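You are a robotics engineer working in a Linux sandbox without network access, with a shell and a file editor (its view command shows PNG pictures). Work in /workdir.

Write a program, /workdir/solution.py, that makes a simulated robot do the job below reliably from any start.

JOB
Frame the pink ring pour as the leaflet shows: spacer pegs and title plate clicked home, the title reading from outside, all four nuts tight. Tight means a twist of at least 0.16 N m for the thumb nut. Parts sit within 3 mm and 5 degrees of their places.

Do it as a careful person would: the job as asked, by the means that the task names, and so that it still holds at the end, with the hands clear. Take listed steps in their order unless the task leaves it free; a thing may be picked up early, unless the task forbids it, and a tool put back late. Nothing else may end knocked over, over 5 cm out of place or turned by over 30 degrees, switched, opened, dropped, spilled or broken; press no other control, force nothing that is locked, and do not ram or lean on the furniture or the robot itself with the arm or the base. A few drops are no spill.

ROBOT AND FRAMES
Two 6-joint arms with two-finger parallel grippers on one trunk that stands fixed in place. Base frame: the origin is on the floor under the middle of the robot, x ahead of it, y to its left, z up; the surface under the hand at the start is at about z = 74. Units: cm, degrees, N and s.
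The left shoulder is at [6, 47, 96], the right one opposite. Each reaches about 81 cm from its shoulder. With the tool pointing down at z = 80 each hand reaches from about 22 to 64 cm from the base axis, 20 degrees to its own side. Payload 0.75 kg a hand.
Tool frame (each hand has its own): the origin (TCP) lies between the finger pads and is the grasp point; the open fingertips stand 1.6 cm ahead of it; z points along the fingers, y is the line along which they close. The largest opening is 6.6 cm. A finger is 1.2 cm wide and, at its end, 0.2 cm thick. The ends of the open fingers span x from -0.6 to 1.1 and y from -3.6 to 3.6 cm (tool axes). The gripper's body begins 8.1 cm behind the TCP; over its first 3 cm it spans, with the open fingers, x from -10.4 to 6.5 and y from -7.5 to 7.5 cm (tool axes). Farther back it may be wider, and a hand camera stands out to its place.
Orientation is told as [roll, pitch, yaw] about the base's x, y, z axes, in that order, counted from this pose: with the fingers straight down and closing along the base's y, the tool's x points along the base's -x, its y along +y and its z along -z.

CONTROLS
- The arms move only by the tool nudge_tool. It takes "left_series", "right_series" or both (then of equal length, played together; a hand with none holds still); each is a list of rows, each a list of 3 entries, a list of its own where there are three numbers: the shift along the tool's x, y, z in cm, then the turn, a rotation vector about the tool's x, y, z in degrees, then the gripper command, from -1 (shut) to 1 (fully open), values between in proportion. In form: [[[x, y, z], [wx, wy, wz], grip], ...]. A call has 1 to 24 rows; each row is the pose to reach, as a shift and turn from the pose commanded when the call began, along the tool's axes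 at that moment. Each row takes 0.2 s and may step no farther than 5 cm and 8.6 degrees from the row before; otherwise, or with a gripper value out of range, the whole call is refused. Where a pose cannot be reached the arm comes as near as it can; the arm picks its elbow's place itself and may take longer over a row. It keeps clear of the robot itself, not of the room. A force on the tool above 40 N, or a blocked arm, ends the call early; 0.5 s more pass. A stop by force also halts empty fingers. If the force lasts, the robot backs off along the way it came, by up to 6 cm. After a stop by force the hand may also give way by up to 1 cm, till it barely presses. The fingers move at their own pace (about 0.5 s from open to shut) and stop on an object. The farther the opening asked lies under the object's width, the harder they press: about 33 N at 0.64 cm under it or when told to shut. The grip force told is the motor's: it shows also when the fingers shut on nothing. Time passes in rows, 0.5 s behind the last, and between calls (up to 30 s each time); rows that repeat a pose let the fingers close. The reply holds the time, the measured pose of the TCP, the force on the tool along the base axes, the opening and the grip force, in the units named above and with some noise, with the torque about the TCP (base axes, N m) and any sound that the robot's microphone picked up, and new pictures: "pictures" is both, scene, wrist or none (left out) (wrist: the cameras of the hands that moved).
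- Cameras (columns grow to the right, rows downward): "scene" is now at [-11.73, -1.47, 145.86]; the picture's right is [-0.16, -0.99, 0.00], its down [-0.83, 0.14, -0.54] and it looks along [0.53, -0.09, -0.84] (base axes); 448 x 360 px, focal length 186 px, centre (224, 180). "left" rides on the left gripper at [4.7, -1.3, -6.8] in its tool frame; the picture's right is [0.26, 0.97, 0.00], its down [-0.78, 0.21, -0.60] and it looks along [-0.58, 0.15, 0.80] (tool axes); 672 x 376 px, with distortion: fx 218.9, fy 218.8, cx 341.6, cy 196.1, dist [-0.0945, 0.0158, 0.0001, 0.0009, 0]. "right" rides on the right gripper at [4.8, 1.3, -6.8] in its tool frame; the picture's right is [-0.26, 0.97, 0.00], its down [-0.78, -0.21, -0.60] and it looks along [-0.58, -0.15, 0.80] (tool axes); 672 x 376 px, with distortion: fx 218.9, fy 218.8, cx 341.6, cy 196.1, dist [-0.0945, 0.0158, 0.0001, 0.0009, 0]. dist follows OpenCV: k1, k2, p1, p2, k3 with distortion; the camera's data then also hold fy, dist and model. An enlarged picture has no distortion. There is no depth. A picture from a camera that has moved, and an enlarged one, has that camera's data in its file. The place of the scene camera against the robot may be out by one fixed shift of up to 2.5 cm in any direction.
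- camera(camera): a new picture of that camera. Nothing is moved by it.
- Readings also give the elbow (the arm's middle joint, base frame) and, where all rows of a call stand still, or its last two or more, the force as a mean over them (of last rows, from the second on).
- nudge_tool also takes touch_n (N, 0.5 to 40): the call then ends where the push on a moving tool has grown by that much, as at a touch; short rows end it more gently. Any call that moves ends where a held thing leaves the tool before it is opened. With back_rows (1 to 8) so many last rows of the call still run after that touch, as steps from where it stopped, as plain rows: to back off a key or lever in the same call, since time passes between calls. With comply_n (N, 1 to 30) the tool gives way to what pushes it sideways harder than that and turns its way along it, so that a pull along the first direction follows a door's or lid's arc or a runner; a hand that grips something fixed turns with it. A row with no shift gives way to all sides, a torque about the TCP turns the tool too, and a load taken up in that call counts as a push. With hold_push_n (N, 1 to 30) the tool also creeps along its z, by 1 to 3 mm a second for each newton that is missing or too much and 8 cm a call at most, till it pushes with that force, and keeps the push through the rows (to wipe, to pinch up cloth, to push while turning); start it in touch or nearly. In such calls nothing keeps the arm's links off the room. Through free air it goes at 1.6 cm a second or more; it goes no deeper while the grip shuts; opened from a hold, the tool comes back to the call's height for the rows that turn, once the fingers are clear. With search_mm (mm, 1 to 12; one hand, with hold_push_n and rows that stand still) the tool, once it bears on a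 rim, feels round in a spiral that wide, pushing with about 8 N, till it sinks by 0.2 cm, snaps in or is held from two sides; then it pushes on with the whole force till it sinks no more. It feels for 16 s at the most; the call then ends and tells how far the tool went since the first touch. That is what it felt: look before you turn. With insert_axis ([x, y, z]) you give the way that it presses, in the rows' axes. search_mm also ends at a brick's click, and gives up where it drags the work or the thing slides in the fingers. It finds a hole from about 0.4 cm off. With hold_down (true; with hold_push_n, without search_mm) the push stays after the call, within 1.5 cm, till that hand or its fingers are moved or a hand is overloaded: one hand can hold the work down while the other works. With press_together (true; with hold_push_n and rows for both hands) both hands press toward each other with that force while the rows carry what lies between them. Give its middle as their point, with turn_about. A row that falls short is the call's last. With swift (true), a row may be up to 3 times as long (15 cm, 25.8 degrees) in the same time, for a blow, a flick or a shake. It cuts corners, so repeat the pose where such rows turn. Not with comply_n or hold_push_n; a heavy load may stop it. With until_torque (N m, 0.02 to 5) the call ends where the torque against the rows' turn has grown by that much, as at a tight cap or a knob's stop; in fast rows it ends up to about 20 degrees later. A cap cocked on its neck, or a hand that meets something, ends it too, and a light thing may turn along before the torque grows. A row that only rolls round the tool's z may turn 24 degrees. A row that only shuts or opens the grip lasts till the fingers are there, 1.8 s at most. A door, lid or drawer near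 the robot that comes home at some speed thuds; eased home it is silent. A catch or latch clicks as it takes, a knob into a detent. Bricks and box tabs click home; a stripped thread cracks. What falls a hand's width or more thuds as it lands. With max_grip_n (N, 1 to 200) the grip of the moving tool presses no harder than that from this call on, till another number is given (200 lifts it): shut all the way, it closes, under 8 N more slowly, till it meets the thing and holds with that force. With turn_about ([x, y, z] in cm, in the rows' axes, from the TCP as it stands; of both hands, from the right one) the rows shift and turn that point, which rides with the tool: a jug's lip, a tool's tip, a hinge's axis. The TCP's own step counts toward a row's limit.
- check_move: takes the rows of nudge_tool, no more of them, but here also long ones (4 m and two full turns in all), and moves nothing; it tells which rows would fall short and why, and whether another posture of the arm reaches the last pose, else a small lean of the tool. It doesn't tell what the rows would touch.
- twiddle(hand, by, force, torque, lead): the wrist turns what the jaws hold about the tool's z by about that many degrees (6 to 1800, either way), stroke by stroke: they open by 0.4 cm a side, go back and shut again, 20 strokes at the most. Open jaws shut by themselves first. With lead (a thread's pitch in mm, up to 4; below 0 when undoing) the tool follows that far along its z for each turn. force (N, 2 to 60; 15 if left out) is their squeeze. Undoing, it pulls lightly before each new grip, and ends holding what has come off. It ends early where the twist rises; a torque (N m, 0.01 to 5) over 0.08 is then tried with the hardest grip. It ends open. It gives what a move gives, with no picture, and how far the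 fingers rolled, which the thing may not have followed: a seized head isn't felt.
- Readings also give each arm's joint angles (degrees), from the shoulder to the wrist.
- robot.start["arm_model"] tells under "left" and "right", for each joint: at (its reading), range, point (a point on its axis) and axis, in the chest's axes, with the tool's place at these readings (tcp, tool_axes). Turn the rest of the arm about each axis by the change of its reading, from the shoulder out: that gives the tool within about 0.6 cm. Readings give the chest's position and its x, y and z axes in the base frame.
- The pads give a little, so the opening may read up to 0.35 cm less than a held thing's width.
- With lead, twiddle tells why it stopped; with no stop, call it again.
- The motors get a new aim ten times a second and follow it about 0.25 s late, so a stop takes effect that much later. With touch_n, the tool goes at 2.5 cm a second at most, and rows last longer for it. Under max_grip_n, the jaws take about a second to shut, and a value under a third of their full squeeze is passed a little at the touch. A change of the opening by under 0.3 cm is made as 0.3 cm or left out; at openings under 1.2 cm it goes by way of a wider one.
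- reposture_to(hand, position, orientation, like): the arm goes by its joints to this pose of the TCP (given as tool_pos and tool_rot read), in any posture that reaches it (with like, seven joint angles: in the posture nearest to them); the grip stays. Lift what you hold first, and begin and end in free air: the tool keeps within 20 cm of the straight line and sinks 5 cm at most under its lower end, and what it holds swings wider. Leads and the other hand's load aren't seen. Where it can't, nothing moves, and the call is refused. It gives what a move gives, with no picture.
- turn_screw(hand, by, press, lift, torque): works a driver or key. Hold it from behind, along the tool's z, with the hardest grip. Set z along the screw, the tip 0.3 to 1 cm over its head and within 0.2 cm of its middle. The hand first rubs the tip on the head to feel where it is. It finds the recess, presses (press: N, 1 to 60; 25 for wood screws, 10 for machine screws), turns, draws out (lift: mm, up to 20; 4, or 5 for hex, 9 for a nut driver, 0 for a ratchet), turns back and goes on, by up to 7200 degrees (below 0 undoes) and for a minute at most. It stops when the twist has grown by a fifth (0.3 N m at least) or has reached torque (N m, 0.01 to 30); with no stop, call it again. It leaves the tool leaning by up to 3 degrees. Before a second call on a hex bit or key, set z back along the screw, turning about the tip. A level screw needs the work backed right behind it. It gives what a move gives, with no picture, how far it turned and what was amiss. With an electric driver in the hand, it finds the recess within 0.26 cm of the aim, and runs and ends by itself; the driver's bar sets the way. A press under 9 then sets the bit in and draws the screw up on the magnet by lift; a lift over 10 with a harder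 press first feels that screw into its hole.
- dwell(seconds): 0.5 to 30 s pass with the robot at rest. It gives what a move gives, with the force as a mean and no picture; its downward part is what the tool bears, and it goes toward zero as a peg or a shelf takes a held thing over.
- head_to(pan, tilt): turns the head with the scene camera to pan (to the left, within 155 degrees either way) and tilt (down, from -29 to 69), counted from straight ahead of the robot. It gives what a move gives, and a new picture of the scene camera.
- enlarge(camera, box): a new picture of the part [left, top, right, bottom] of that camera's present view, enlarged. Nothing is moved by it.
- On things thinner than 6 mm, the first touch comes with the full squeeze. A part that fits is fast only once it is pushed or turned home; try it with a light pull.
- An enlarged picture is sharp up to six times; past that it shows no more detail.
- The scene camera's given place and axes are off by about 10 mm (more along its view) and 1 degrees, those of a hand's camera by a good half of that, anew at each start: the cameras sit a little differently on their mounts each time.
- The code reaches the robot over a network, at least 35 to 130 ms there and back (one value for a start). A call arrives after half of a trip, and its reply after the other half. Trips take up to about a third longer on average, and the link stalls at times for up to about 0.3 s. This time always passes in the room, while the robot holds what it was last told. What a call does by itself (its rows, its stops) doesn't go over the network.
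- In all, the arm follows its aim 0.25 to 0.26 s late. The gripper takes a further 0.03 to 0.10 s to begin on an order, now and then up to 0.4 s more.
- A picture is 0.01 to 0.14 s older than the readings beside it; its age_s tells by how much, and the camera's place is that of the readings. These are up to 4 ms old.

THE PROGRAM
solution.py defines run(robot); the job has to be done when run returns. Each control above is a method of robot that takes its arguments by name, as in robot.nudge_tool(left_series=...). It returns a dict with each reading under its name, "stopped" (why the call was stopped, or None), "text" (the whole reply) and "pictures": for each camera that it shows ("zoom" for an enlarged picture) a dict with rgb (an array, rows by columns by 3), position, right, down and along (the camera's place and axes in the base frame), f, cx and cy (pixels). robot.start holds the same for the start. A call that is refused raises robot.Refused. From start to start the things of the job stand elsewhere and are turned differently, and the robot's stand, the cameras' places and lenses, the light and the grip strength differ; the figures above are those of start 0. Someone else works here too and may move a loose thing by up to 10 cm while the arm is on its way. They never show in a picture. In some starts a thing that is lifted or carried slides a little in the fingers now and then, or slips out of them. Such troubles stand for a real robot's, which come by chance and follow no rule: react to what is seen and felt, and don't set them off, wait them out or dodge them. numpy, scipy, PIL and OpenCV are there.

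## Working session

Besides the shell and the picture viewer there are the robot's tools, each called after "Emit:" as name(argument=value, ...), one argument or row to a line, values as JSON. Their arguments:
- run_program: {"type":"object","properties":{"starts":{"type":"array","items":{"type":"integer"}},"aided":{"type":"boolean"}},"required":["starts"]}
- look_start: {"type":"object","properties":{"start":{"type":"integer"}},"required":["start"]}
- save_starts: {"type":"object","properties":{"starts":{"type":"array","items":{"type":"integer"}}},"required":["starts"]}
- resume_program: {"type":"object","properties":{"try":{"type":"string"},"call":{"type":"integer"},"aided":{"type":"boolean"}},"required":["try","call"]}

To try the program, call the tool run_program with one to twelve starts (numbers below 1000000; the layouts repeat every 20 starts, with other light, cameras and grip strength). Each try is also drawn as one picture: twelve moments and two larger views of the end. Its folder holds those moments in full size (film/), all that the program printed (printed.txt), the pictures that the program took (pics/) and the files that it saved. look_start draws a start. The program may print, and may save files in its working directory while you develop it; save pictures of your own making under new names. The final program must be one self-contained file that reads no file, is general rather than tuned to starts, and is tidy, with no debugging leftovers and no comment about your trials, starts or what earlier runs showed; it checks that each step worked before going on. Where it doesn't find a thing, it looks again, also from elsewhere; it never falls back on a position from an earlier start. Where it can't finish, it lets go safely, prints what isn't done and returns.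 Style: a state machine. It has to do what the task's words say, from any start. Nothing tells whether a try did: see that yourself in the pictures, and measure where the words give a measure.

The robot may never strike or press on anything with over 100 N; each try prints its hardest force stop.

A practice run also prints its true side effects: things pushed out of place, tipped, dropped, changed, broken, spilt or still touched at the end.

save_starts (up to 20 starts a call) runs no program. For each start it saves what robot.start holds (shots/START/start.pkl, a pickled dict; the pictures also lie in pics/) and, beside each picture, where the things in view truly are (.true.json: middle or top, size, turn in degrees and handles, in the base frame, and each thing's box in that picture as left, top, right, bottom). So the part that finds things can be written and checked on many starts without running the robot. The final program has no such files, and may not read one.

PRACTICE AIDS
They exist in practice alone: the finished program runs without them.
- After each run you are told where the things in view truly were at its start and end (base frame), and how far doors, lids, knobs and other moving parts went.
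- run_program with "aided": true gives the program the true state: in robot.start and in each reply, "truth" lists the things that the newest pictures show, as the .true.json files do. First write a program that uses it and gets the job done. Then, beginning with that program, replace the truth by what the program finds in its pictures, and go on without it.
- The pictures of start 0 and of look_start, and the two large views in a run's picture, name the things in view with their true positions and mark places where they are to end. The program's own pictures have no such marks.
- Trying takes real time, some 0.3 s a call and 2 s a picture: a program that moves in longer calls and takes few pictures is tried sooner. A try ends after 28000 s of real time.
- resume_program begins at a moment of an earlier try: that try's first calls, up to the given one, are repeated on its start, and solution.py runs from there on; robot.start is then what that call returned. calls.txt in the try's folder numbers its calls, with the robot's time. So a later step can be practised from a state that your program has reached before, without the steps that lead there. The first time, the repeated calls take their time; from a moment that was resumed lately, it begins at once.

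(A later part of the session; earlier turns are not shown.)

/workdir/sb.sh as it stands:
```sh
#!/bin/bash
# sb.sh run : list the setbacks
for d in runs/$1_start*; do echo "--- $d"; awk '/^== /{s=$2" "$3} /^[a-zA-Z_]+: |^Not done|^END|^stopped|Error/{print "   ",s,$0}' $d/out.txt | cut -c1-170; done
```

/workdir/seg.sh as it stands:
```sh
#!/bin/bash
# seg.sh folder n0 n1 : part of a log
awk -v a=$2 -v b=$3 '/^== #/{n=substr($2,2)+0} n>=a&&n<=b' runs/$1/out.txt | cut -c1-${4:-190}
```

Emit:
run_program(
  starts=[63,67,68,69,70,73,74,77,79,81,85,95],
)

```text
start 63: the program ran to its end; ended at 1587 s after 986 calls; force stops 0; side effects: none; picture: runs/055_start63/film.png
truly, at the start (base frame, cm): frame back middle [46.8, -6.0, 77.0], turned -90.0 degrees; pink ring pour middle [49.8, 17.5, 77.9], turned -90.0 degrees; drilled rail middle [48.8, -33.2, 76.0], turned -180.0 degrees; plain rail middle [48.8, -22.0, 76.0], turned -180.0 degrees; plain rail middle [48.8, -27.6, 76.0], turned -180.0 degrees; plain rail middle [48.8, -38.8, 76.0], turned -180.0 degrees; spacer peg middle [39.3, 18.7, 75.8], turned -109.0 degrees; spacer peg middle [30.3, 13.8, 75.9], turned -114.0 degrees; spacer peg middle [32.6, 7.8, 75.9], turned -77.0 degrees; spacer peg middle [50.2, 29.1, 75.9], turned 11.0 degrees; thumb nut middle [29.0, -34.2, 75.2], turned -9.0 degrees; thumb nut middle [33.4, -32.2, 75.2], turned 48.0 degrees; thumb nut middle [31.6, -14.8, 75.2], turned -71.0 degrees; thumb nut middle [41.6, -45.2, 74.6], turned 5.0 degrees; title plate middle [30.5, -9.3, 75.2], turned 102.0 degrees; framing work board middle [45.0, -6.0, 75.5], turned -90.0 degrees
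truly, at the end (base frame, cm): frame back middle [47.1, -6.2, 77.0], turned -91.0 degrees; pink ring pour middle [47.2, -6.2, 77.4], turned -92.0 degrees; drilled rail middle [37.3, -6.0, 77.1], turned -91.0 degrees; plain rail middle [57.0, -6.4, 77.1], turned -91.0 degrees; plain rail middle [47.3, 3.7, 77.1], turned -1.0 degrees; plain rail middle [47.0, -15.9, 77.1], turned -1.0 degrees; thumb nut middle [56.8, -16.2, 79.1], turned 171.0 degrees; thumb nut middle [37.5, 3.8, 79.1], turned -158.0 degrees; thumb nut middle [37.2, -15.8, 79.1], turned -98.0 degrees; thumb nut middle [57.1, 3.4, 79.1], turned 125.0 degrees; title plate middle [37.3, -6.0, 78.5], turned -91.0 degrees
END steps 88 setbacks 0 t 1587 filled 14

start 67: the program ran to its end; ended at 1579 s after 1000 calls; force stops 0; side effects: none; picture: runs/055_start67/film.png
truly, at the start (base frame, cm): frame back middle [46.8, -6.0, 77.0], turned -90.0 degrees; pink ring pour middle [49.7, 17.5, 77.9], turned -90.0 degrees; drilled rail middle [48.8, -33.2, 76.0], turned -180.0 degrees; plain rail middle [48.8, -22.0, 76.0], turned -180.0 degrees; plain rail middle [48.8, -27.6, 76.0], turned -180.0 degrees; plain rail middle [48.8, -38.8, 76.0], turned -180.0 degrees; spacer peg middle [37.0, 32.6, 75.3], turned 84.0 degrees; spacer peg middle [29.6, 21.4, 75.9], turned -159.0 degrees; spacer peg middle [30.3, 0.4, 75.9], turned -15.0 degrees; spacer peg middle [32.2, 10.7, 75.9], turned 14.0 degrees; thumb nut middle [32.3, -12.6, 75.2], turned 80.0 degrees; thumb nut middle [32.2, -37.8, 75.2], turned -38.0 degrees; thumb nut middle [41.1, -45.0, 74.9], turned 106.0 degrees; thumb nut middle [30.1, -42.4, 75.2], turned 100.0 degrees; title plate middle [32.0, -28.9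, 75.1], turned -153.0 degrees; framing work board middle [45.0, -6.0, 75.5], turned -90.0 degrees
truly, at the end (base frame, cm): frame back middle [46.9, -6.0, 77.0], turned -90.0 degrees; pink ring pour middle [46.9, -6.0, 77.4], turned -91.0 degrees; drilled rail middle [37.1, -5.9, 77.1], turned -90.0 degrees; plain rail middle [56.7, -6.2, 77.1], turned -91.0 degrees; plain rail middle [47.0, 3.8, 77.1], turned -1.0 degrees; plain rail middle [46.8, -15.9, 77.1], turned -1.0 degrees; thumb nut middle [56.8, 3.7, 79.1], turned -84.0 degrees; thumb nut middle [37.0, -15.7, 79.1], turned -113.0 degrees; thumb nut middle [37.2, 3.9, 79.1], turned -143.0 degrees; thumb nut middle [56.6, -15.9, 79.1], turned 173.0 degrees; title plate middle [37.1, -5.9, 78.5], turned -91.0 degrees
END steps 87 setbacks 0 t 1579 filled 14

start 68: the program ran to its end; ended at 1630 s after 1030 calls; force stops 0; side effects: none; picture: runs/055_start68/film.png
truly, at the start (base frame, cm): frame back middle [46.8, 4.0, 77.0], turned -90.0 degrees; pink ring pour middle [49.8, 27.5, 77.9], turned -90.0 degrees; drilled rail middle [48.8, -23.2, 76.0], turned 180.0 degrees; plain rail middle [48.8, -12.0, 76.0], turned 180.0 degrees; plain rail middle [48.8, -17.6, 76.0], turned 180.0 degrees; plain rail middle [48.8, -28.8, 76.0], turned -180.0 degrees; spacer peg middle [38.8, 40.3, 75.9], turned 105.0 degrees; spacer peg middle [29.3, 35.3, 75.9], turned -41.0 degrees; spacer peg middle [33.0, 42.8, 75.3], turned 115.0 degrees; spacer peg middle [32.2, 28.5, 75.9], turned -66.0 degrees; thumb nut middle [31.4, -6.6, 75.2], turned -82.0 degrees; thumb nut middle [40.1, -35.0, 74.9], turned -1.0 degrees; thumb nut middle [30.7, -34.9, 74.9], turned 126.0 degrees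; thumb nut middle [29.5, -26.8, 75.2], turned 148.0 degrees; title plate middle [31.3, 11.2, 75.1], turned 88.0 degrees; framing work board middle [45.0, 4.0, 75.5], turned -90.0 degrees
truly, at the end (base frame, cm): frame back middle [46.0, 4.7, 77.0], turned -84.0 degrees; pink ring pour middle [46.1, 4.7, 77.4], turned -85.0 degrees; drilled rail middle [36.2, 3.7, 77.1], turned -84.0 degrees; plain rail middle [55.8, 5.6, 77.1], turned -85.0 degrees; plain rail middle [45.0, 14.5, 77.1], turned 5.0 degrees; plain rail middle [47.0, -5.1, 77.1], turned 5.0 degrees; thumb nut middle [35.3, 13.5, 79.1], turned -133.0 degrees; thumb nut middle [56.7, -4.1, 79.1], turned -26.0 degrees; thumb nut middle [37.2, -6.0, 79.1], turned 14.0 degrees; title plate middle [36.2, 3.7, 78.5], turned -84.0 degrees
END steps 87 setbacks 0 t 1630 filled 14

start 69: the program ran to its end; ended at 2501 s after 1518 calls; force stops 0; side effects: none; picture: runs/055_start69/film.png
truly, at the start (base frame, cm): frame back middle [46.8, -6.0, 77.0], turned -90.0 degrees; pink ring pour middle [49.8, 17.5, 77.9], turned -90.0 degrees; drilled rail middle [42.1, -34.0, 76.0], turned 175.0 degrees; plain rail middle [48.8, -22.0, 76.0], turned -180.0 degrees; plain rail middle [48.8, -27.6, 76.0], turned -180.0 degrees; plain rail middle [48.8, -38.8, 76.0], turned -180.0 degrees; spacer peg middle [30.4, 15.6, 75.9], turned -122.0 degrees; spacer peg middle [29.3, 6.5, 75.9], turned 61.0 degrees; spacer peg middle [47.7, 30.1, 75.9], turned -13.0 degrees; spacer peg middle [34.7, 33.2, 75.2], turned 73.0 degrees; thumb nut middle [35.1, -23.8, 75.2], turned 8.0 degrees; thumb nut middle [33.2, -17.2, 75.2], turned -64.0 degrees; thumb nut middle [29.8, -29.0, 75.2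], turned -166.0 degrees; thumb nut middle [58.2, -44.9, 74.9], turned 173.0 degrees; title plate middle [35.6, 7.5, 75.1], turned -176.0 degrees; framing work board middle [45.0, -6.0, 75.5], turned -90.0 degrees
truly, at the end (base frame, cm): frame back middle [46.6, -5.8, 77.0], turned -89.0 degrees; pink ring pour middle [46.7, -5.8, 77.4], turned -89.0 degrees; drilled rail middle [36.8, -5.9, 77.1], turned -89.0 degrees; plain rail middle [56.5, -5.7, 77.1], turned -89.0 degrees; plain rail middle [46.5, 4.0, 77.1], turned 0.0 degrees; plain rail middle [46.8, -15.6, 77.1], turned 0.0 degrees; thumb nut middle [56.3, 4.1, 79.1], turned 165.0 degrees; thumb nut middle [36.7, 3.8, 79.1], turned -36.0 degrees; thumb nut middle [37.0, -15.8, 79.1], turned -125.0 degrees; title plate middle [36.8, -5.9, 78.5], turned -89.0 degrees
END steps 154 setbacks 6 t 2500 filled 14

start 70: the program ran to its end; ended at 1602 s after 1016 calls; force stops 0; side effects: none; picture: runs/055_start70/film.png
truly, at the start (base frame, cm): frame back middle [46.8, -11.0, 77.0], turned -90.0 degrees; pink ring pour middle [49.8, 12.5, 77.9], turned -90.0 degrees; drilled rail middle [48.7, -38.2, 76.0], turned -180.0 degrees; plain rail middle [48.7, -27.0, 76.0], turned -180.0 degrees; plain rail middle [48.7, -32.6, 76.0], turned -180.0 degrees; plain rail middle [48.7, -43.8, 76.0], turned -180.0 degrees; spacer peg middle [30.9, 15.3, 75.9], turned -57.0 degrees; spacer peg middle [33.8, 9.8, 75.8], turned -163.0 degrees; spacer peg middle [29.6, 21.1, 75.9], turned -173.0 degrees; spacer peg middle [29.6, -13.9, 75.8], turned 36.0 degrees; thumb nut middle [29.4, -1.3, 75.2], turned 32.0 degrees; thumb nut middle [29.2, -42.9, 75.2], turned 75.0 degrees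; thumb nut middle [31.4, -6.6, 75.2], turned -29.0 degrees; thumb nut middle [35.0, -44.1, 75.2], turned 90.0 degrees; title plate middle [31.4, -19.9, 75.1], turned -99.0 degrees; framing work board middle [45.0, -11.0, 75.5], turned -90.0 degrees
truly, at the end (base frame, cm): frame back middle [46.9, -10.8, 77.0], turned -91.0 degrees; pink ring pour middle [46.9, -10.8, 77.4], turned -90.0 degrees; drilled rail middle [37.1, -10.6, 77.1], turned -91.0 degrees; plain rail middle [56.7, -10.8, 77.1], turned -91.0 degrees; plain rail middle [47.1, -0.9, 77.1], turned -1.0 degrees; plain rail middle [46.7, -20.6, 77.1], turned -1.0 degrees; spacer peg middle [51.1, -15.1, 76.3], turned -45.0 degrees; spacer peg middle [42.7, -6.5, 76.3], turned -145.0 degrees; spacer peg middle [51.2, -6.6, 76.3], turned 124.0 degrees; spacer peg middle [42.6, -14.9, 76.3], turned -52.0 degrees; thumb nut middle [37.0, -20.4, 79.1], turned -34.0 degrees; thumb nut middle [56.9, -1.1, 79.1], turned 76.0 degrees; thumb nut middle [37.3, -0.8, 79.1], turned -120.0 degrees; title plate middle [37.1, -10.6, 78.5], turned -91.0 degrees
END steps 90 setbacks 0 t 1602 filled 14

start 73: the program ran to its end; ended at 1470 s after 932 calls; force stops 0; side effects: none; picture: runs/055_start73/film.png
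truly, at the start (base frame, cm): frame back middle [46.8, -11.0, 77.0], turned -90.0 degrees; pink ring pour middle [49.8, 12.5, 77.9], turned -90.0 degrees; drilled rail middle [43.8, -37.0, 76.0], turned -180.0 degrees; plain rail middle [48.7, -27.0, 76.0], turned -180.0 degrees; plain rail middle [48.7, -32.6, 76.0], turned -180.0 degrees; plain rail middle [48.7, -43.8, 76.0], turned -180.0 degrees; spacer peg middle [44.8, 24.4, 75.9], turned 30.0 degrees; spacer peg middle [32.7, 28.2, 75.3], turned -152.0 degrees; spacer peg middle [30.6, 11.8, 75.9], turned -145.0 degrees; spacer peg middle [29.9, 17.1, 75.9], turned -178.0 degrees; thumb nut middle [30.9, -24.0, 75.2], turned 10.0 degrees; thumb nut middle [34.7, -47.7, 75.2], turned 175.0 degrees; thumb nut middle [29.3, -14.5, 75.2], turned -48.0 degrees; thumb nut middle [29.3, -39.8, 75.2], turned 180.0 degrees; title plate middle [31.0, 0.5, 75.1], turned 71.0 degrees; framing work board middle [45.0, -11.0, 75.5], turned -90.0 degrees
truly, at the end (base frame, cm): frame back middle [46.9, -11.4, 77.0], turned -92.0 degrees; pink ring pour middle [46.9, -11.4, 77.4], turned -91.0 degrees; drilled rail middle [37.0, -11.1, 77.1], turned -92.0 degrees; plain rail middle [56.8, -11.6, 77.1], turned -91.0 degrees; plain rail middle [47.3, -1.5, 77.1], turned -2.0 degrees; plain rail middle [46.6, -21.1, 77.1], turned -2.0 degrees; spacer peg middle [42.8, -7.0, 76.3], turned 60.0 degrees; spacer peg middle [51.3, -7.3, 76.3], turned 99.0 degrees; spacer peg middle [42.6, -15.5, 76.3], turned -116.0 degrees; spacer peg middle [51.0, -15.7, 76.3], turned 104.0 degrees; thumb nut middle [37.4, -1.3, 79.1], turned -4.0 degrees; thumb nut middle [57.0, -1.9, 79.1], turned 87.0 degrees; thumb nut middle [36.8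, -20.9, 79.1], turned 92.0 degrees; title plate middle [37.0, -11.1, 78.5], turned -92.0 degrees
END steps 85 setbacks 0 t 1470 filled 14

start 74: the program ran to its end; ended at 2000 s after 1173 calls; force stops 0; side effects: none; picture: runs/055_start74/film.png
truly, at the start (base frame, cm): frame back middle [46.8, 4.0, 77.0], turned -90.0 degrees; pink ring pour middle [49.8, 27.5, 77.9], turned -90.0 degrees; drilled rail middle [48.8, -23.2, 76.0], turned 180.0 degrees; plain rail middle [48.8, -12.0, 76.0], turned 180.0 degrees; plain rail middle [48.8, -17.6, 76.0], turned -180.0 degrees; plain rail middle [48.8, -28.8, 76.0], turned -180.0 degrees; spacer peg middle [32.8, 36.3, 75.9], turned 121.0 degrees; spacer peg middle [46.1, 43.4, 75.2], turned -103.0 degrees; spacer peg middle [32.0, 16.9, 75.9], turned -123.0 degrees; spacer peg middle [29.4, 22.1, 75.9], turned 52.0 degrees; thumb nut middle [30.6, -13.1, 75.2], turned 7.0 degrees; thumb nut middle [29.0, -16.9, 75.2], turned -90.0 degrees; thumb nut middle [36.1, -32.9, 75.2], turned -2.0 degrees; title plate middle [32.6, 2.8, 75.2], turned 82.0 degrees; framing work board middle [45.0, 4.0, 75.5], turned -90.0 degrees; leaflet middle [75.3, 10.4, 87.3], turned -91.0 degrees
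truly, at the end (base frame, cm): frame back middle [48.9, 6.2, 77.0], turned -164.0 degrees; pink ring pour middle [49.0, 6.2, 77.4], turned -164.0 degrees; drilled rail middle [46.2, 15.7, 77.1], turned -164.0 degrees; plain rail middle [51.6, -3.3, 77.1], turned -164.0 degrees; plain rail middle [58.4, 8.9, 77.1], turned -74.0 degrees; plain rail middle [39.5, 3.4, 77.1], turned -74.0 degrees; thumb nut middle [36.8, 12.9, 79.1], turned 149.0 degrees; thumb nut middle [55.7, 18.3, 79.1], turned 164.0 degrees; thumb nut middle [61.0, -0.5, 79.1], turned 71.0 degrees; thumb nut middle [42.2, -5.9, 79.1], turned 13.0 degrees; title plate middle [33.1, 3.5, 75.4], turned 104.0 degrees; framing work board middle [45.0, 4.0, 75.5], turned -90.0 degrees; leaflet middle [75.3, 10.4, 87.3], turned -91.0 degrees
END steps 169 setbacks 17 t 2000 filled 13

start 77: the program ran to its end; ended at 668 s after 349 calls; force stops 0; side effects: none; picture: runs/055_start77/film.png
truly, at the start (base frame, cm): frame back middle [46.8, -6.0, 77.0], turned -90.0 degrees; pink ring pour middle [49.8, 17.5, 77.9], turned -90.0 degrees; drilled rail middle [48.8, -33.2, 76.0], turned -180.0 degrees; plain rail middle [48.8, -22.0, 76.0], turned -180.0 degrees; plain rail middle [48.8, -27.6, 76.0], turned -180.0 degrees; plain rail middle [48.8, -38.8, 76.0], turned -180.0 degrees; spacer peg middle [31.1, 22.0, 75.9], turned -54.0 degrees; spacer peg middle [29.9, 30.8, 75.9], turned 124.0 degrees; spacer peg middle [38.0, 31.4, 75.9], turned -82.0 degrees; spacer peg middle [36.8, 9.7, 76.4], turned 90.0 degrees; thumb nut middle [28.7, -23.3, 75.2], turned -73.0 degrees; thumb nut middle [32.5, -11.5, 75.2], turned -73.0 degrees; thumb nut middle [33.1, -0.6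, 75.2], turned -130.0 degrees; title plate middle [30.2, 10.1, 75.1], turned -134.0 degrees; framing work board middle [45.0, -6.0, 75.5], turned -90.0 degrees
truly, at the end (base frame, cm): frame back middle [46.9, -6.1, 77.0], turned -90.0 degrees; pink ring pour middle [49.8, 17.5, 77.9], turned -90.0 degrees; drilled rail middle [48.8, -33.2, 76.0], turned -180.0 degrees; plain rail middle [48.8, -22.0, 76.0], turned -180.0 degrees; plain rail middle [48.8, -27.6, 76.0], turned -180.0 degrees; plain rail middle [48.8, -38.8, 76.0], turned -180.0 degrees; spacer peg middle [42.6, -1.9, 76.3], turned -143.0 degrees; spacer peg middle [42.6, -10.4, 76.3], turned -67.0 degrees; spacer peg middle [38.0, 31.4, 75.9], turned -82.0 degrees; spacer peg middle [51.1, -10.4, 76.3], turned 76.0 degrees; thumb nut middle [28.7, -23.3, 75.2], turned -73.0 degrees; thumb nut middle [32.5, -11.5, 75.2], turned -73.0 degrees; thumb nut middle [33.1, -0.6, 75.2], turned -130.0 degrees; thumb nut middle [57.0, -44.4, 75.0], turned -140.0 degrees; title plate middle [30.2, 10.1, 75.1], turned -134.0 degrees; leaflet middle [74.1, -6.8, 87.3], turned -92.0 degrees
END steps 82 setbacks 17 t 668 filled 3

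start 79: the program ran to its end; ended at 1648 s after 1058 calls; force stops 0; side effects: none; picture: runs/055_start79/film.png
truly, at the start (base frame, cm): frame back middle [46.8, 4.0, 77.0], turned -90.0 degrees; pink ring pour middle [49.7, 27.5, 77.9], turned -90.0 degrees; drilled rail middle [48.8, -23.2, 76.0], turned -180.0 degrees; plain rail middle [48.8, -12.0, 76.0], turned -180.0 degrees; plain rail middle [48.8, -17.6, 76.0], turned -180.0 degrees; plain rail middle [48.8, -28.8, 76.0], turned -180.0 degrees; spacer peg middle [29.1, 28.2, 75.9], turned 17.0 degrees; spacer peg middle [32.0, 17.2, 75.9], turned -144.0 degrees; spacer peg middle [40.8, 40.9, 75.9], turned -153.0 degrees; spacer peg middle [29.6, 22.1, 75.9], turned -176.0 degrees; thumb nut middle [29.4, -25.5, 75.2], turned -3.0 degrees; thumb nut middle [37.1, -34.9, 74.9], turned 104.0 degrees; thumb nut middle [29.3, -33.2, 75.2], turned 124.0 degrees; thumb nut middle [31.5, -17.5, 75.2], turned 77.0 degrees; title plate middle [29.1, -3.9, 75.1], turned -78.0 degrees; framing work board middle [45.0, 4.0, 75.5], turned -90.0 degrees
truly, at the end (base frame, cm): frame back middle [46.6, 4.1, 77.0], turned -89.0 degrees; pink ring pour middle [46.7, 4.1, 77.4], turned -90.0 degrees; drilled rail middle [36.8, 4.1, 77.1], turned -89.0 degrees; plain rail middle [56.5, 4.2, 77.1], turned -89.0 degrees; plain rail middle [46.5, 13.9, 77.1], turned 0.0 degrees; plain rail middle [46.8, -5.8, 77.1], turned 1.0 degrees; thumb nut middle [36.7, 13.8, 79.1], turned -43.0 degrees; thumb nut middle [37.0, -5.8, 79.1], turned 125.0 degrees; thumb nut middle [56.6, -5.6, 79.1], turned -123.0 degrees; thumb nut middle [56.3, 14.0, 79.1], turned -114.0 degrees; title plate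 middle [36.8, 4.1, 78.5], turned -89.0 degrees
END steps 87 setbacks 0 t 1648 filled 14

start 81: the program ran to its end; ended at 1728 s after 1143 calls; force stops 0; side effects: none; picture: runs/055_start81/film.png
truly, at the start (base frame, cm): frame back middle [45.8, 10.3, 77.0], turned -90.0 degrees; pink ring pour middle [48.5, 33.8, 77.9], turned -90.0 degrees; drilled rail middle [47.9, -16.9, 76.0], turned -180.0 degrees; plain rail middle [47.8, -5.7, 76.0], turned -180.0 degrees; plain rail middle [47.9, -11.3, 76.0], turned -180.0 degrees; plain rail middle [48.0, -22.5, 76.0], turned -180.0 degrees; spacer peg middle [33.1, 27.2, 75.8], turned 41.0 degrees; spacer peg middle [35.6, 47.5, 75.9], turned -104.0 degrees; spacer peg middle [28.7, 47.5, 75.9], turned -8.0 degrees; spacer peg middle [28.8, 18.5, 75.9], turned 110.0 degrees; thumb nut middle [28.0, -3.6, 75.2], turned -128.0 degrees; thumb nut middle [36.1, -30.2, 74.6], turned 81.0 degrees; thumb nut middle [32.2, -13.7, 75.2], turned -67.0 degrees; thumb nut middle [30.8, -21.5, 75.2], turned -91.0 degrees; title plate middle [30.4, 2.9, 75.1], turned -15.0 degrees; framing work board middle [44.0, 10.2, 75.5], turned -90.0 degrees
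truly, at the end (base frame, cm): frame back middle [45.6, 10.2, 77.0], turned -90.0 degrees; pink ring pour middle [45.6, 10.2, 77.4], turned -91.0 degrees; drilled rail middle [35.7, 10.2, 77.1], turned -90.0 degrees; plain rail middle [55.5, 10.1, 77.1], turned -90.0 degrees; plain rail middle [45.6, 0.3, 77.1], turned 179.0 degrees; plain rail middle [45.6, 19.9, 77.1], turned 179.0 degrees; thumb nut middle [55.4, 19.9, 79.1], turned 50.0 degrees; thumb nut middle [55.3, 0.3, 79.1], turned 175.0 degrees; thumb nut middle [35.8, 20.0, 79.1], turned -156.0 degrees; thumb nut middle [35.7, 0.4, 79.1], turned -116.0 degrees; title plate middle [35.7, 10.2, 78.5], turned -90.0 degrees
END steps 99 setbacks 1 t 1728 filled 14

start 85: the program ran to its end; ended at 1817 s after 1177 calls; force stops 0; side effects: none; picture: runs/055_start85/film.png
truly, at the start (base frame, cm): frame back middle [51.8, 4.0, 77.0], turned -90.0 degrees; pink ring pour middle [54.7, 27.5, 77.9], turned -90.0 degrees; drilled rail middle [53.8, -23.2, 76.0], turned -180.0 degrees; plain rail middle [53.8, -12.0, 76.0], turned -180.0 degrees; plain rail middle [53.8, -17.6, 76.0], turned -180.0 degrees; plain rail middle [53.8, -28.8, 76.0], turned -180.0 degrees; spacer peg middle [42.1, 17.2, 75.8], turned -171.0 degrees; spacer peg middle [41.8, 42.8, 75.3], turned 107.0 degrees; spacer peg middle [35.6, 24.7, 75.9], turned 68.0 degrees; spacer peg middle [35.9, 11.1, 75.9], turned 2.0 degrees; thumb nut middle [35.6, 17.9, 75.2], turned -115.0 degrees; thumb nut middle [34.8, -11.2, 75.2], turned 118.0 degrees; thumb nut middle [61.6, -32.5, 75.2], turned -85.0 degrees; thumb nut middle [35.9, -4.7, 75.2], turned -34.0 degrees; title plate middle [41.9, 24.7, 75.7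], turned -5.0 degrees; framing work board middle [50.0, 4.0, 75.5], turned -90.0 degrees
truly, at the end (base frame, cm): frame back middle [51.9, 4.5, 77.0], turned -87.0 degrees; pink ring pour middle [51.9, 4.6, 77.4], turned -87.0 degrees; drilled rail middle [42.0, 4.0, 77.1], turned -87.0 degrees; plain rail middle [61.7, 5.2, 77.1], turned -87.0 degrees; plain rail middle [51.3, 14.3, 77.1], turned 4.0 degrees; plain rail middle [52.4, -5.2, 77.1], turned 3.0 degrees; thumb nut middle [62.2, -4.7, 79.1], turned -2.0 degrees; thumb nut middle [61.1, 14.9, 79.1], turned -53.0 degrees; thumb nut middle [41.5, 13.8, 79.1], turned -150.0 degrees; thumb nut middle [42.6, -5.8, 79.1], turned 13.0 degrees; title plate middle [42.0, 4.0, 78.5], turned -87.0 degrees
END steps 97 setbacks 2 t 1817 filled 14

start 95: the program ran to its end; ended at 1973 s after 1233 calls; force stops 0; side effects: none; picture: runs/055_start95/film.png
truly, at the start (base frame, cm): frame back middle [51.8, 4.0, 77.0], turned -90.0 degrees; pink ring pour middle [54.7, 27.5, 77.9], turned -90.0 degrees; drilled rail middle [53.7, -23.2, 76.0], turned 180.0 degrees; plain rail middle [53.7, -12.0, 76.0], turned 180.0 degrees; plain rail middle [53.7, -17.6, 76.0], turned 180.0 degrees; plain rail middle [53.7, -28.8, 76.0], turned 180.0 degrees; spacer peg middle [37.0, 34.1, 75.9], turned 31.0 degrees; spacer peg middle [54.8, 38.6, 75.9], turned -73.0 degrees; spacer peg middle [39.0, 23.6, 75.9], turned 133.0 degrees; spacer peg middle [41.3, 42.7, 75.3], turned 160.0 degrees; thumb nut middle [34.0, -8.7, 75.2], turned -7.0 degrees; thumb nut middle [51.7, -32.6, 75.2], turned 157.0 degrees; thumb nut middle [38.8, -17.2, 75.2], turned 170.0 degrees; thumb nut middle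 [55.5, -33.0, 75.2], turned -8.0 degrees; title plate middle [35.7, 7.4, 75.5], turned -63.0 degrees; framing work board middle [50.0, 4.0, 75.5], turned -90.0 degrees
truly, at the end (base frame, cm): frame back middle [51.6, 4.2, 77.0], turned -89.0 degrees; pink ring pour middle [51.7, 4.2, 77.4], turned -89.0 degrees; drilled rail middle [41.8, 3.9, 77.1], turned -89.0 degrees; plain rail middle [61.5, 4.3, 77.1], turned -89.0 degrees; plain rail middle [51.4, 14.0, 77.1], turned 1.0 degrees; plain rail middle [51.9, -5.7, 77.1], turned 1.0 degrees; thumb nut middle [41.6, 13.8, 79.1], turned -50.0 degrees; thumb nut middle [61.2, 14.2, 79.1], turned -10.0 degrees; thumb nut middle [61.6, -5.4, 79.1], turned -97.0 degrees; thumb nut middle [42.0, -5.8, 79.1], turned -102.0 degrees; title plate middle [41.8, 3.9, 78.5], turned -89.0 degrees
END steps 104 setbacks 3 t 1973 filled 14
```

```bash
cd /workdir && ./sb.sh 055 | cut -c1-150 | awk '{k=$0; sub(/^ *#[0-9]+ [0-9]+s /,"",k); if(k==last){c++}else{if(c)print "      (+"c" more)"; c=0; print}; last=k}'
```

```text
--- runs/055_start63
    #982 1579s END steps 88 setbacks 0 t 1587 filled 14
--- runs/055_start67
    #996 1572s END steps 87 setbacks 0 t 1579 filled 14
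--- runs/055_start68
    #1026 1620s END steps 87 setbacks 0 t 1630 filled 14
--- runs/055_start69
    #284 473s make_room: the title plate is not where it was seen
    #398 644s insert: the right arm was stopped: stopped in row 4 (right hand): the held thing left the tool; the commanded pose is now the measured o
    #445 718s stand_up: the thumb nut is not where it was seen
    #769 1253s make_room: the thumb nut is not where it was seen
      (+1 more)
    #1282 2070s stand_up: the left arm was stopped: stopped in row 12 (left hand): the held thing left the tool; the commanded pose is now the measure
    #1514 2492s END steps 154 setbacks 6 t 2500 filled 14
--- runs/055_start70
    #1012 1593s END steps 90 setbacks 0 t 1602 filled 14
--- runs/055_start73
    #928 1462s END steps 85 setbacks 0 t 1470 filled 14
--- runs/055_start74
    #227 358s take: the fingers do not get down round the drilled rail
    #280 446s make_room: the title plate is not where it was seen
      (+1 more)
    #363 576s stand_up: no hand reaches the fallen title plate
    #1018 1643s relay: no title plate can be brought to its seat
    #1027 1655s stand_up: no hand reaches the fallen title plate
      (+1 more)
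    #1071 1732s take: the title plate is not where it was seen
      (+1 more)
    #1096 1778s stand_up: no hand reaches the fallen title plate
      (+7 more)
    #1173 2000s stopped
    #1173 2000s END steps 169 setbacks 17 t 2000 filled 13
--- runs/055_start77
    #54 91s take: the spacer peg is not where it was seen
      (+16 more)
    #349 668s stopped
    #349 668s END steps 82 setbacks 17 t 668 filled 3
--- runs/055_start79
    #1054 1640s END steps 87 setbacks 0 t 1648 filled 14
--- runs/055_start81
    #152 225s take: the left arm was stopped: out of reach
    #1139 1721s END steps 99 setbacks 1 t 1728 filled 14
--- runs/055_start85
    #0 0s prepare: the left hand hardly sees the frame back
      (+1 more)
    #1173 1809s END steps 97 setbacks 2 t 1817 filled 14
--- runs/055_start95
    #257 415s make_room: the title plate is not where it was seen
      (+2 more)
    #1229 1965s END steps 104 setbacks 3 t 1973 filled 14
```

```bash
cd /workdir && F='watch\|lead\|locate\|grip \|lineup\|bring\|rub \|turn_frame\|roll\|centre\|held\|plan'; ./seg.sh 055_start77 50 230 | grep -v "$F" | cut -c1-200 | head -70
```

```text
== #50 91s survey
  survey 1.8s picture [48.6 17.1 -0.6]; upper rail [ 48.4 -39.3  -0.7]; upper rail [ 48.5 -28.1  -0.7]; spacer peg [31.1 21.7 -1. ]; spacer peg [37.1  9.4 -1. ]; spacer peg [61.9 44.4 -1. ];
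== #54 91s choose
== #54 91s take
  examine spacer peg #57 q 0.27 [ 59.9  -43.64  75.85   8.03  38.02] (was [ 60.38 -45.02  76.2   -0.97   0.  ]) 5.3s
take: the spacer peg is not where it was seen
== #57 100s recover
== #60 109s survey
  survey 1.9s picture [48.6 17.1 -0.6]; upper rail [ 48.4 -39.3  -0.7]; upper rail [ 48.5 -28.1  -0.7]; spacer peg [31.1 21.7 -1. ]; spacer peg [37.1  9.4 -1. ]; spacer peg [61.9 44.4 -1. ];
== #65 112s choose
== #65 112s take
  examine spacer peg #69 q 0.28 [ 59.08 -45.64  76.33   4.6   47.39] (was [ 60.39 -45.02  76.2   -0.96   0.  ]) 5.4s
take: the spacer peg is not where it was seen
== #69 123s recover
== #72 133s survey
  survey 1.3s picture [48.6 17.1 -0.6]; upper rail [ 48.4 -39.3  -0.7]; upper rail [ 48.5 -28.1  -0.7]; spacer peg [31.1 21.7 -1. ]; spacer peg [37.1  9.4 -1. ]; spacer peg [61.9 44.4 -1. ];
== #78 140s choose
== #78 140s take
  examine spacer peg #81 q 0.18 [62.69 45.99 76.94 16.77 43.76] (was [61.89 44.37 76.2  -0.96  0.  ]) 3.9s
take: the spacer peg is not where it was seen
== #81 148s recover
== #84 156s survey
  survey 1.3s picture [48.6 17.1 -0.6]; upper rail [ 48.4 -39.3  -0.7]; upper rail [ 48.5 -28.1  -0.7]; spacer peg [31.1 21.7 -1. ]; spacer peg [37.1  9.4 -1. ]; spacer peg [30.  30.3 -1. ];
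== #89 158s choose
== #89 158s take
  examine spacer peg #92 q 1.00 [31.39 21.75 76.21 -1.28  0.08] (was [31.1  21.68 76.2  -0.96  0.  ]) 0.3s
  grasp left #98 tip [31.47 21.65 75.61] miss [ 0.08 -0.1   0.03] rot [-0.14 -0.59 -0.39] F [ 0.5 -0.7  1.5] w 2.43
== #99 176s insert
    #113 198s nudge_tool: heard: snap
== #116 203s verify
  examine spacer peg #119 q 0.98 [42.58 -2.12 76.65 -0.71  0.18] (was [42.59 -2.11 76.63 -0.71  0.08]) 0.3s
  measured #119 spacer peg [-0.01 -0.01  0.02  0.    0.25] fast True
== #119 203s choose
== #119 203s take
  examine spacer peg #122 q 0.95 [30.31 30.51 76.17 -1.28  0.11] (was [30.05 30.3  76.2  -0.96  0.  ]) 0.3s
  grasp left #127 tip [30.37 30.45 75.72] miss [ 0.07 -0.07  0.03] rot [-0.24  0.03 -0.07] F [ 0.8 -0.8  3.1] w 2.43
== #128 217s insert
    #143 242s nudge_tool: heard: snap
== #146 247s verify
  examine spacer peg #149 q 1.00 [ 42.57 -10.67  76.66  -0.28   0.29] (was [ 42.57 -10.7   76.59  -0.37   0.06]) 0.3s
  measured #149 spacer peg [-0.    0.03  0.07  0.08  0.22] fast True
== #149 247s choose
== #149 247s take
  examine spacer peg #153 q 0.93 [36.85  9.33 76.62 -0.29  0.23] (was [37.09  9.38 76.2  -0.96  0.  ]) 0.3s
  grasp right #160 tip [36.86  9.49 76.15] miss [-0.    0.14  0.14] rot [ 0.08 -0.05 -0.03] F [-1.1 -2.4  2.9] w 2.43
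== #161 271s insert
    #175 293s nudge_tool: heard: snap
== #178 298s verify
  examine spacer peg #181 q 0.98 [ 51.   -10.83  76.72  -0.11   1.66] (was [ 51.04 -10.78  76.65  -0.39   0.18]) 0.5s
  measured #181 spacer peg [-0.04 -0.04  0.07  0.28  1.83] fast True
== #181 298s choose
== #181 298s take
  examine spacer peg #185 q 0.61 [59.93 19.25 76.99  6.67 53.64] (was [61.44 17.77 76.2  -0.96  0.  ]) 7.1s
take: the spacer peg is not where it was seen
== #185 309s recover
== #188 320s survey
  survey 2.9s picture [48.6 17.1 -0.6]; upper rail [ 48.4 -39.3  -0.7]; upper rail [ 48.5 -28.1  -0.7]; spacer peg [28.  41.3 -1. ]; spacer peg [61.4 13.4 -1. ]; spacer peg [61.7 32.  -1. ];
== #193 324s choose
== #193 324s take
  examine spacer peg #196 q 0.26 [60.75 31.18 74.75 -5.44 45.6 ] (was [61.68 31.97 76.2  -0.97  0.  ]) 7.2s
take: the spacer peg is not where it was seen
== #196 334s recover
== #199 345s survey
  survey 2.9s picture [48.6 17.1 -0.6]; upper rail [ 48.4 -39.3  -0.7]; upper rail [ 48.5 -28.1  -0.7]; spacer peg [28.  41.3 -1. ]; spacer peg [61.4 13.6 -1. ]; spacer peg [28.1 33.1 -1. ];
== #204 348s choose
== #204 348s take
  examine spacer peg #207 q 0.16 [28.62 40.37 76.38 17.23 55.15] (was [28.04 41.34 76.2  -0.97  0.  ]) 7.2s
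take: the spacer peg is not where it was seen
== #207 356s recover
== #210 368s survey
```

```bash
cd /workdir && ls && wc -l src/*.py && ./sb.sh 055 | head -80
```

```text
__pycache__
an1.py
an10.py
an11.py
an12.py
an13.py
an14.py
an15.py
an16.py
an17.py
an18.py
an19.py
an2.py
an20.py
an21.py
an22.py
an23.py
an24.py
an25.py
an26.py
an27.py
an28.py
an29.py
an3.py
an30.py
an31.py
an32.py
an33.py
an34.py
an35.py
an36.py
an37.py
an38.py
an39.py
an4.py
an40.py
an41.py
an42.py
an43.py
an44.py
an45.py
an46.py
an47.py
an48.py
an49.py
an5.py
an50.py
an51.py
an52.py
an6.py
an7.py
an8.py
an9.py
base0.py
bx.py
cal.pkl
clean_055.py
col.py
ed.py
final.sh
good_052.py
kin0.py
lib.py
lib0.py
lib35.py
lib36.py
lib53.py
lib55.py
mid39.pkl
mk.sh
mont.py
pics
pp.py
runs
sb.sh
seg.sh
sh.py
shots
sm.sh
solution.py
src
src_v1
src_v2
src_v3
src_v4
src_v5
src_v6
st1.py
st2.py
st3.py
start0
sv_lib.pkl
sv_lib53.pkl
sysid.pkl
t1.py
t10.py
t11.py
t2.py
t20.py
t21.py
t3.py
t30.py
t31.py
t4.py
t5.py
t6.py
t7.py
t8.py
t9.py
tab.py
tab2.py
twin.py
v
vis0.py
wa.pkl
wa.txt
wb.pkl
x1.py
x2.py
x3.py
x4.py
x5.py
x6.py
x7.py
x8.py
x9.py
   121 src/a_geometry.py
   301 src/b_vision.py
   333 src/c_arm.py
   161 src/d_shapes.py
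   197 src/dev.py
   113 src/e_survey.py
   166 src/f_finding.py
   190 src/g_bench.py
   313 src/h_hands.py
   123 src/i_turning.py
   311 src/j_fitting.py
   282 src/k_job.py
  2611 total
--- runs/055_start63
    #982 1579s END steps 88 setbacks 0 t 1587 filled 14
--- runs/055_start67
    #996 1572s END steps 87 setbacks 0 t 1579 filled 14
--- runs/055_start68
    #1026 1620s END steps 87 setbacks 0 t 1630 filled 14
--- runs/055_start69
    #284 473s make_room: the title plate is not where it was seen
    #398 644s insert: the right arm was stopped: stopped in row 4 (right hand): the held thing left the tool; the commanded pose is now the measured one
    #445 718s stand_up: the thumb nut is not where it was seen
    #769 1253s make_room: the thumb nut is not where it was seen
    #785 1276s make_room: the thumb nut is not where it was seen
    #1282 2070s stand_up: the left arm was stopped: stopped in row 12 (left hand): the held thing left the tool; the commanded pose is now the measured one
    #1514 2492s END steps 154 setbacks 6 t 2500 filled 14
--- runs/055_start70
    #1012 1593s END steps 90 setbacks 0 t 1602 filled 14
--- runs/055_start73
    #928 1462s END steps 85 setbacks 0 t 1470 filled 14
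--- runs/055_start74
    #227 358s take: the fingers do not get down round the drilled rail
    #280 446s make_room: the title plate is not where it was seen
    #296 476s make_room: the title plate is not where it was seen
    #363 576s stand_up: no hand reaches the fallen title plate
    #1018 1643s relay: no title plate can be brought to its seat
    #1027 1655s stand_up: no hand reaches the fallen title plate
    #1063 1708s stand_up: no hand reaches the fallen title plate
    #1071 1732s take: the title plate is not where it was seen
    #1082 1751s take: the title plate is not where it was seen
    #1096 1778s stand_up: no hand reaches the fallen title plate
    #1107 1808s stand_up: no hand reaches the fallen title plate
    #1118 1840s stand_up: no hand reaches the fallen title plate
    #1129 1870s stand_up: no hand reaches the fallen title plate
    #1140 1901s stand_up: no hand reaches the fallen title plate
    #1151 1933s stand_up: no hand reaches the fallen title plate
    #1162 1966s stand_up: no hand reaches the fallen title plate
    #1173 2000s stand_up: no hand reaches the fallen title plate
    #1173 2000s stopped
    #1173 2000s END steps 169 setbacks 17 t 2000 filled 13
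--- runs/055_start77
    #54 91s take: the spacer peg is not where it was seen
    #65 112s take: the spacer peg is not where it was seen
    #78 140s take: the spacer peg is not where it was seen
    #181 298s take: the spacer peg is not where it was seen
    #193 324s take: the spacer peg is not where it was seen
    #204 348s take: the spacer peg is not where it was seen
    #215 370s take: the spacer peg is not where it was seen
    #226 392s take: the spacer peg is not where it was seen
    #237 415s take: the spacer peg is not where it was seen
    #248 438s take: the spacer peg is not where it was seen
    #259 462s take: the spacer peg is not where it was seen
    #270 486s take: the spacer peg is not where it was seen
    #281 508s take: the spacer peg is not where it was seen
    #292 529s take: the spacer peg is not where it was seen
    #303 552s take: the spacer peg is not where it was seen
    #314 576s take: the spacer peg is not where it was seen
    #344 644s take: the spacer peg is not where it was seen
    #349 668s stopped
    #349 668s END steps 82 setbacks 17 t 668 filled 3
--- runs/055_start79
    #1054 1640s END steps 87 setbacks 0 t 1648 filled 14
--- runs/055_start81
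    #152 225s take: the left arm was stopped: out of reach
    #1139 1721s END steps 99 setbacks 1 t 1728 filled 14
--- runs/055_start85
    #0 0s prepare: the left hand hardly sees the frame back
    #26 56s prepare: the left hand hardly sees the frame back
    #1173 1809s END steps 97 setbacks 2 t 1817 filled 14
--- runs/055_start95
    #257 415s make_room: the title plate is not where it was seen
    #273 443s make_room: the title plate is not where it was seen
    #288 467s make_room: the title plate is not where it was seen
    #1229 1965s END steps 104 setbacks 3 t 1973 filled 14
```

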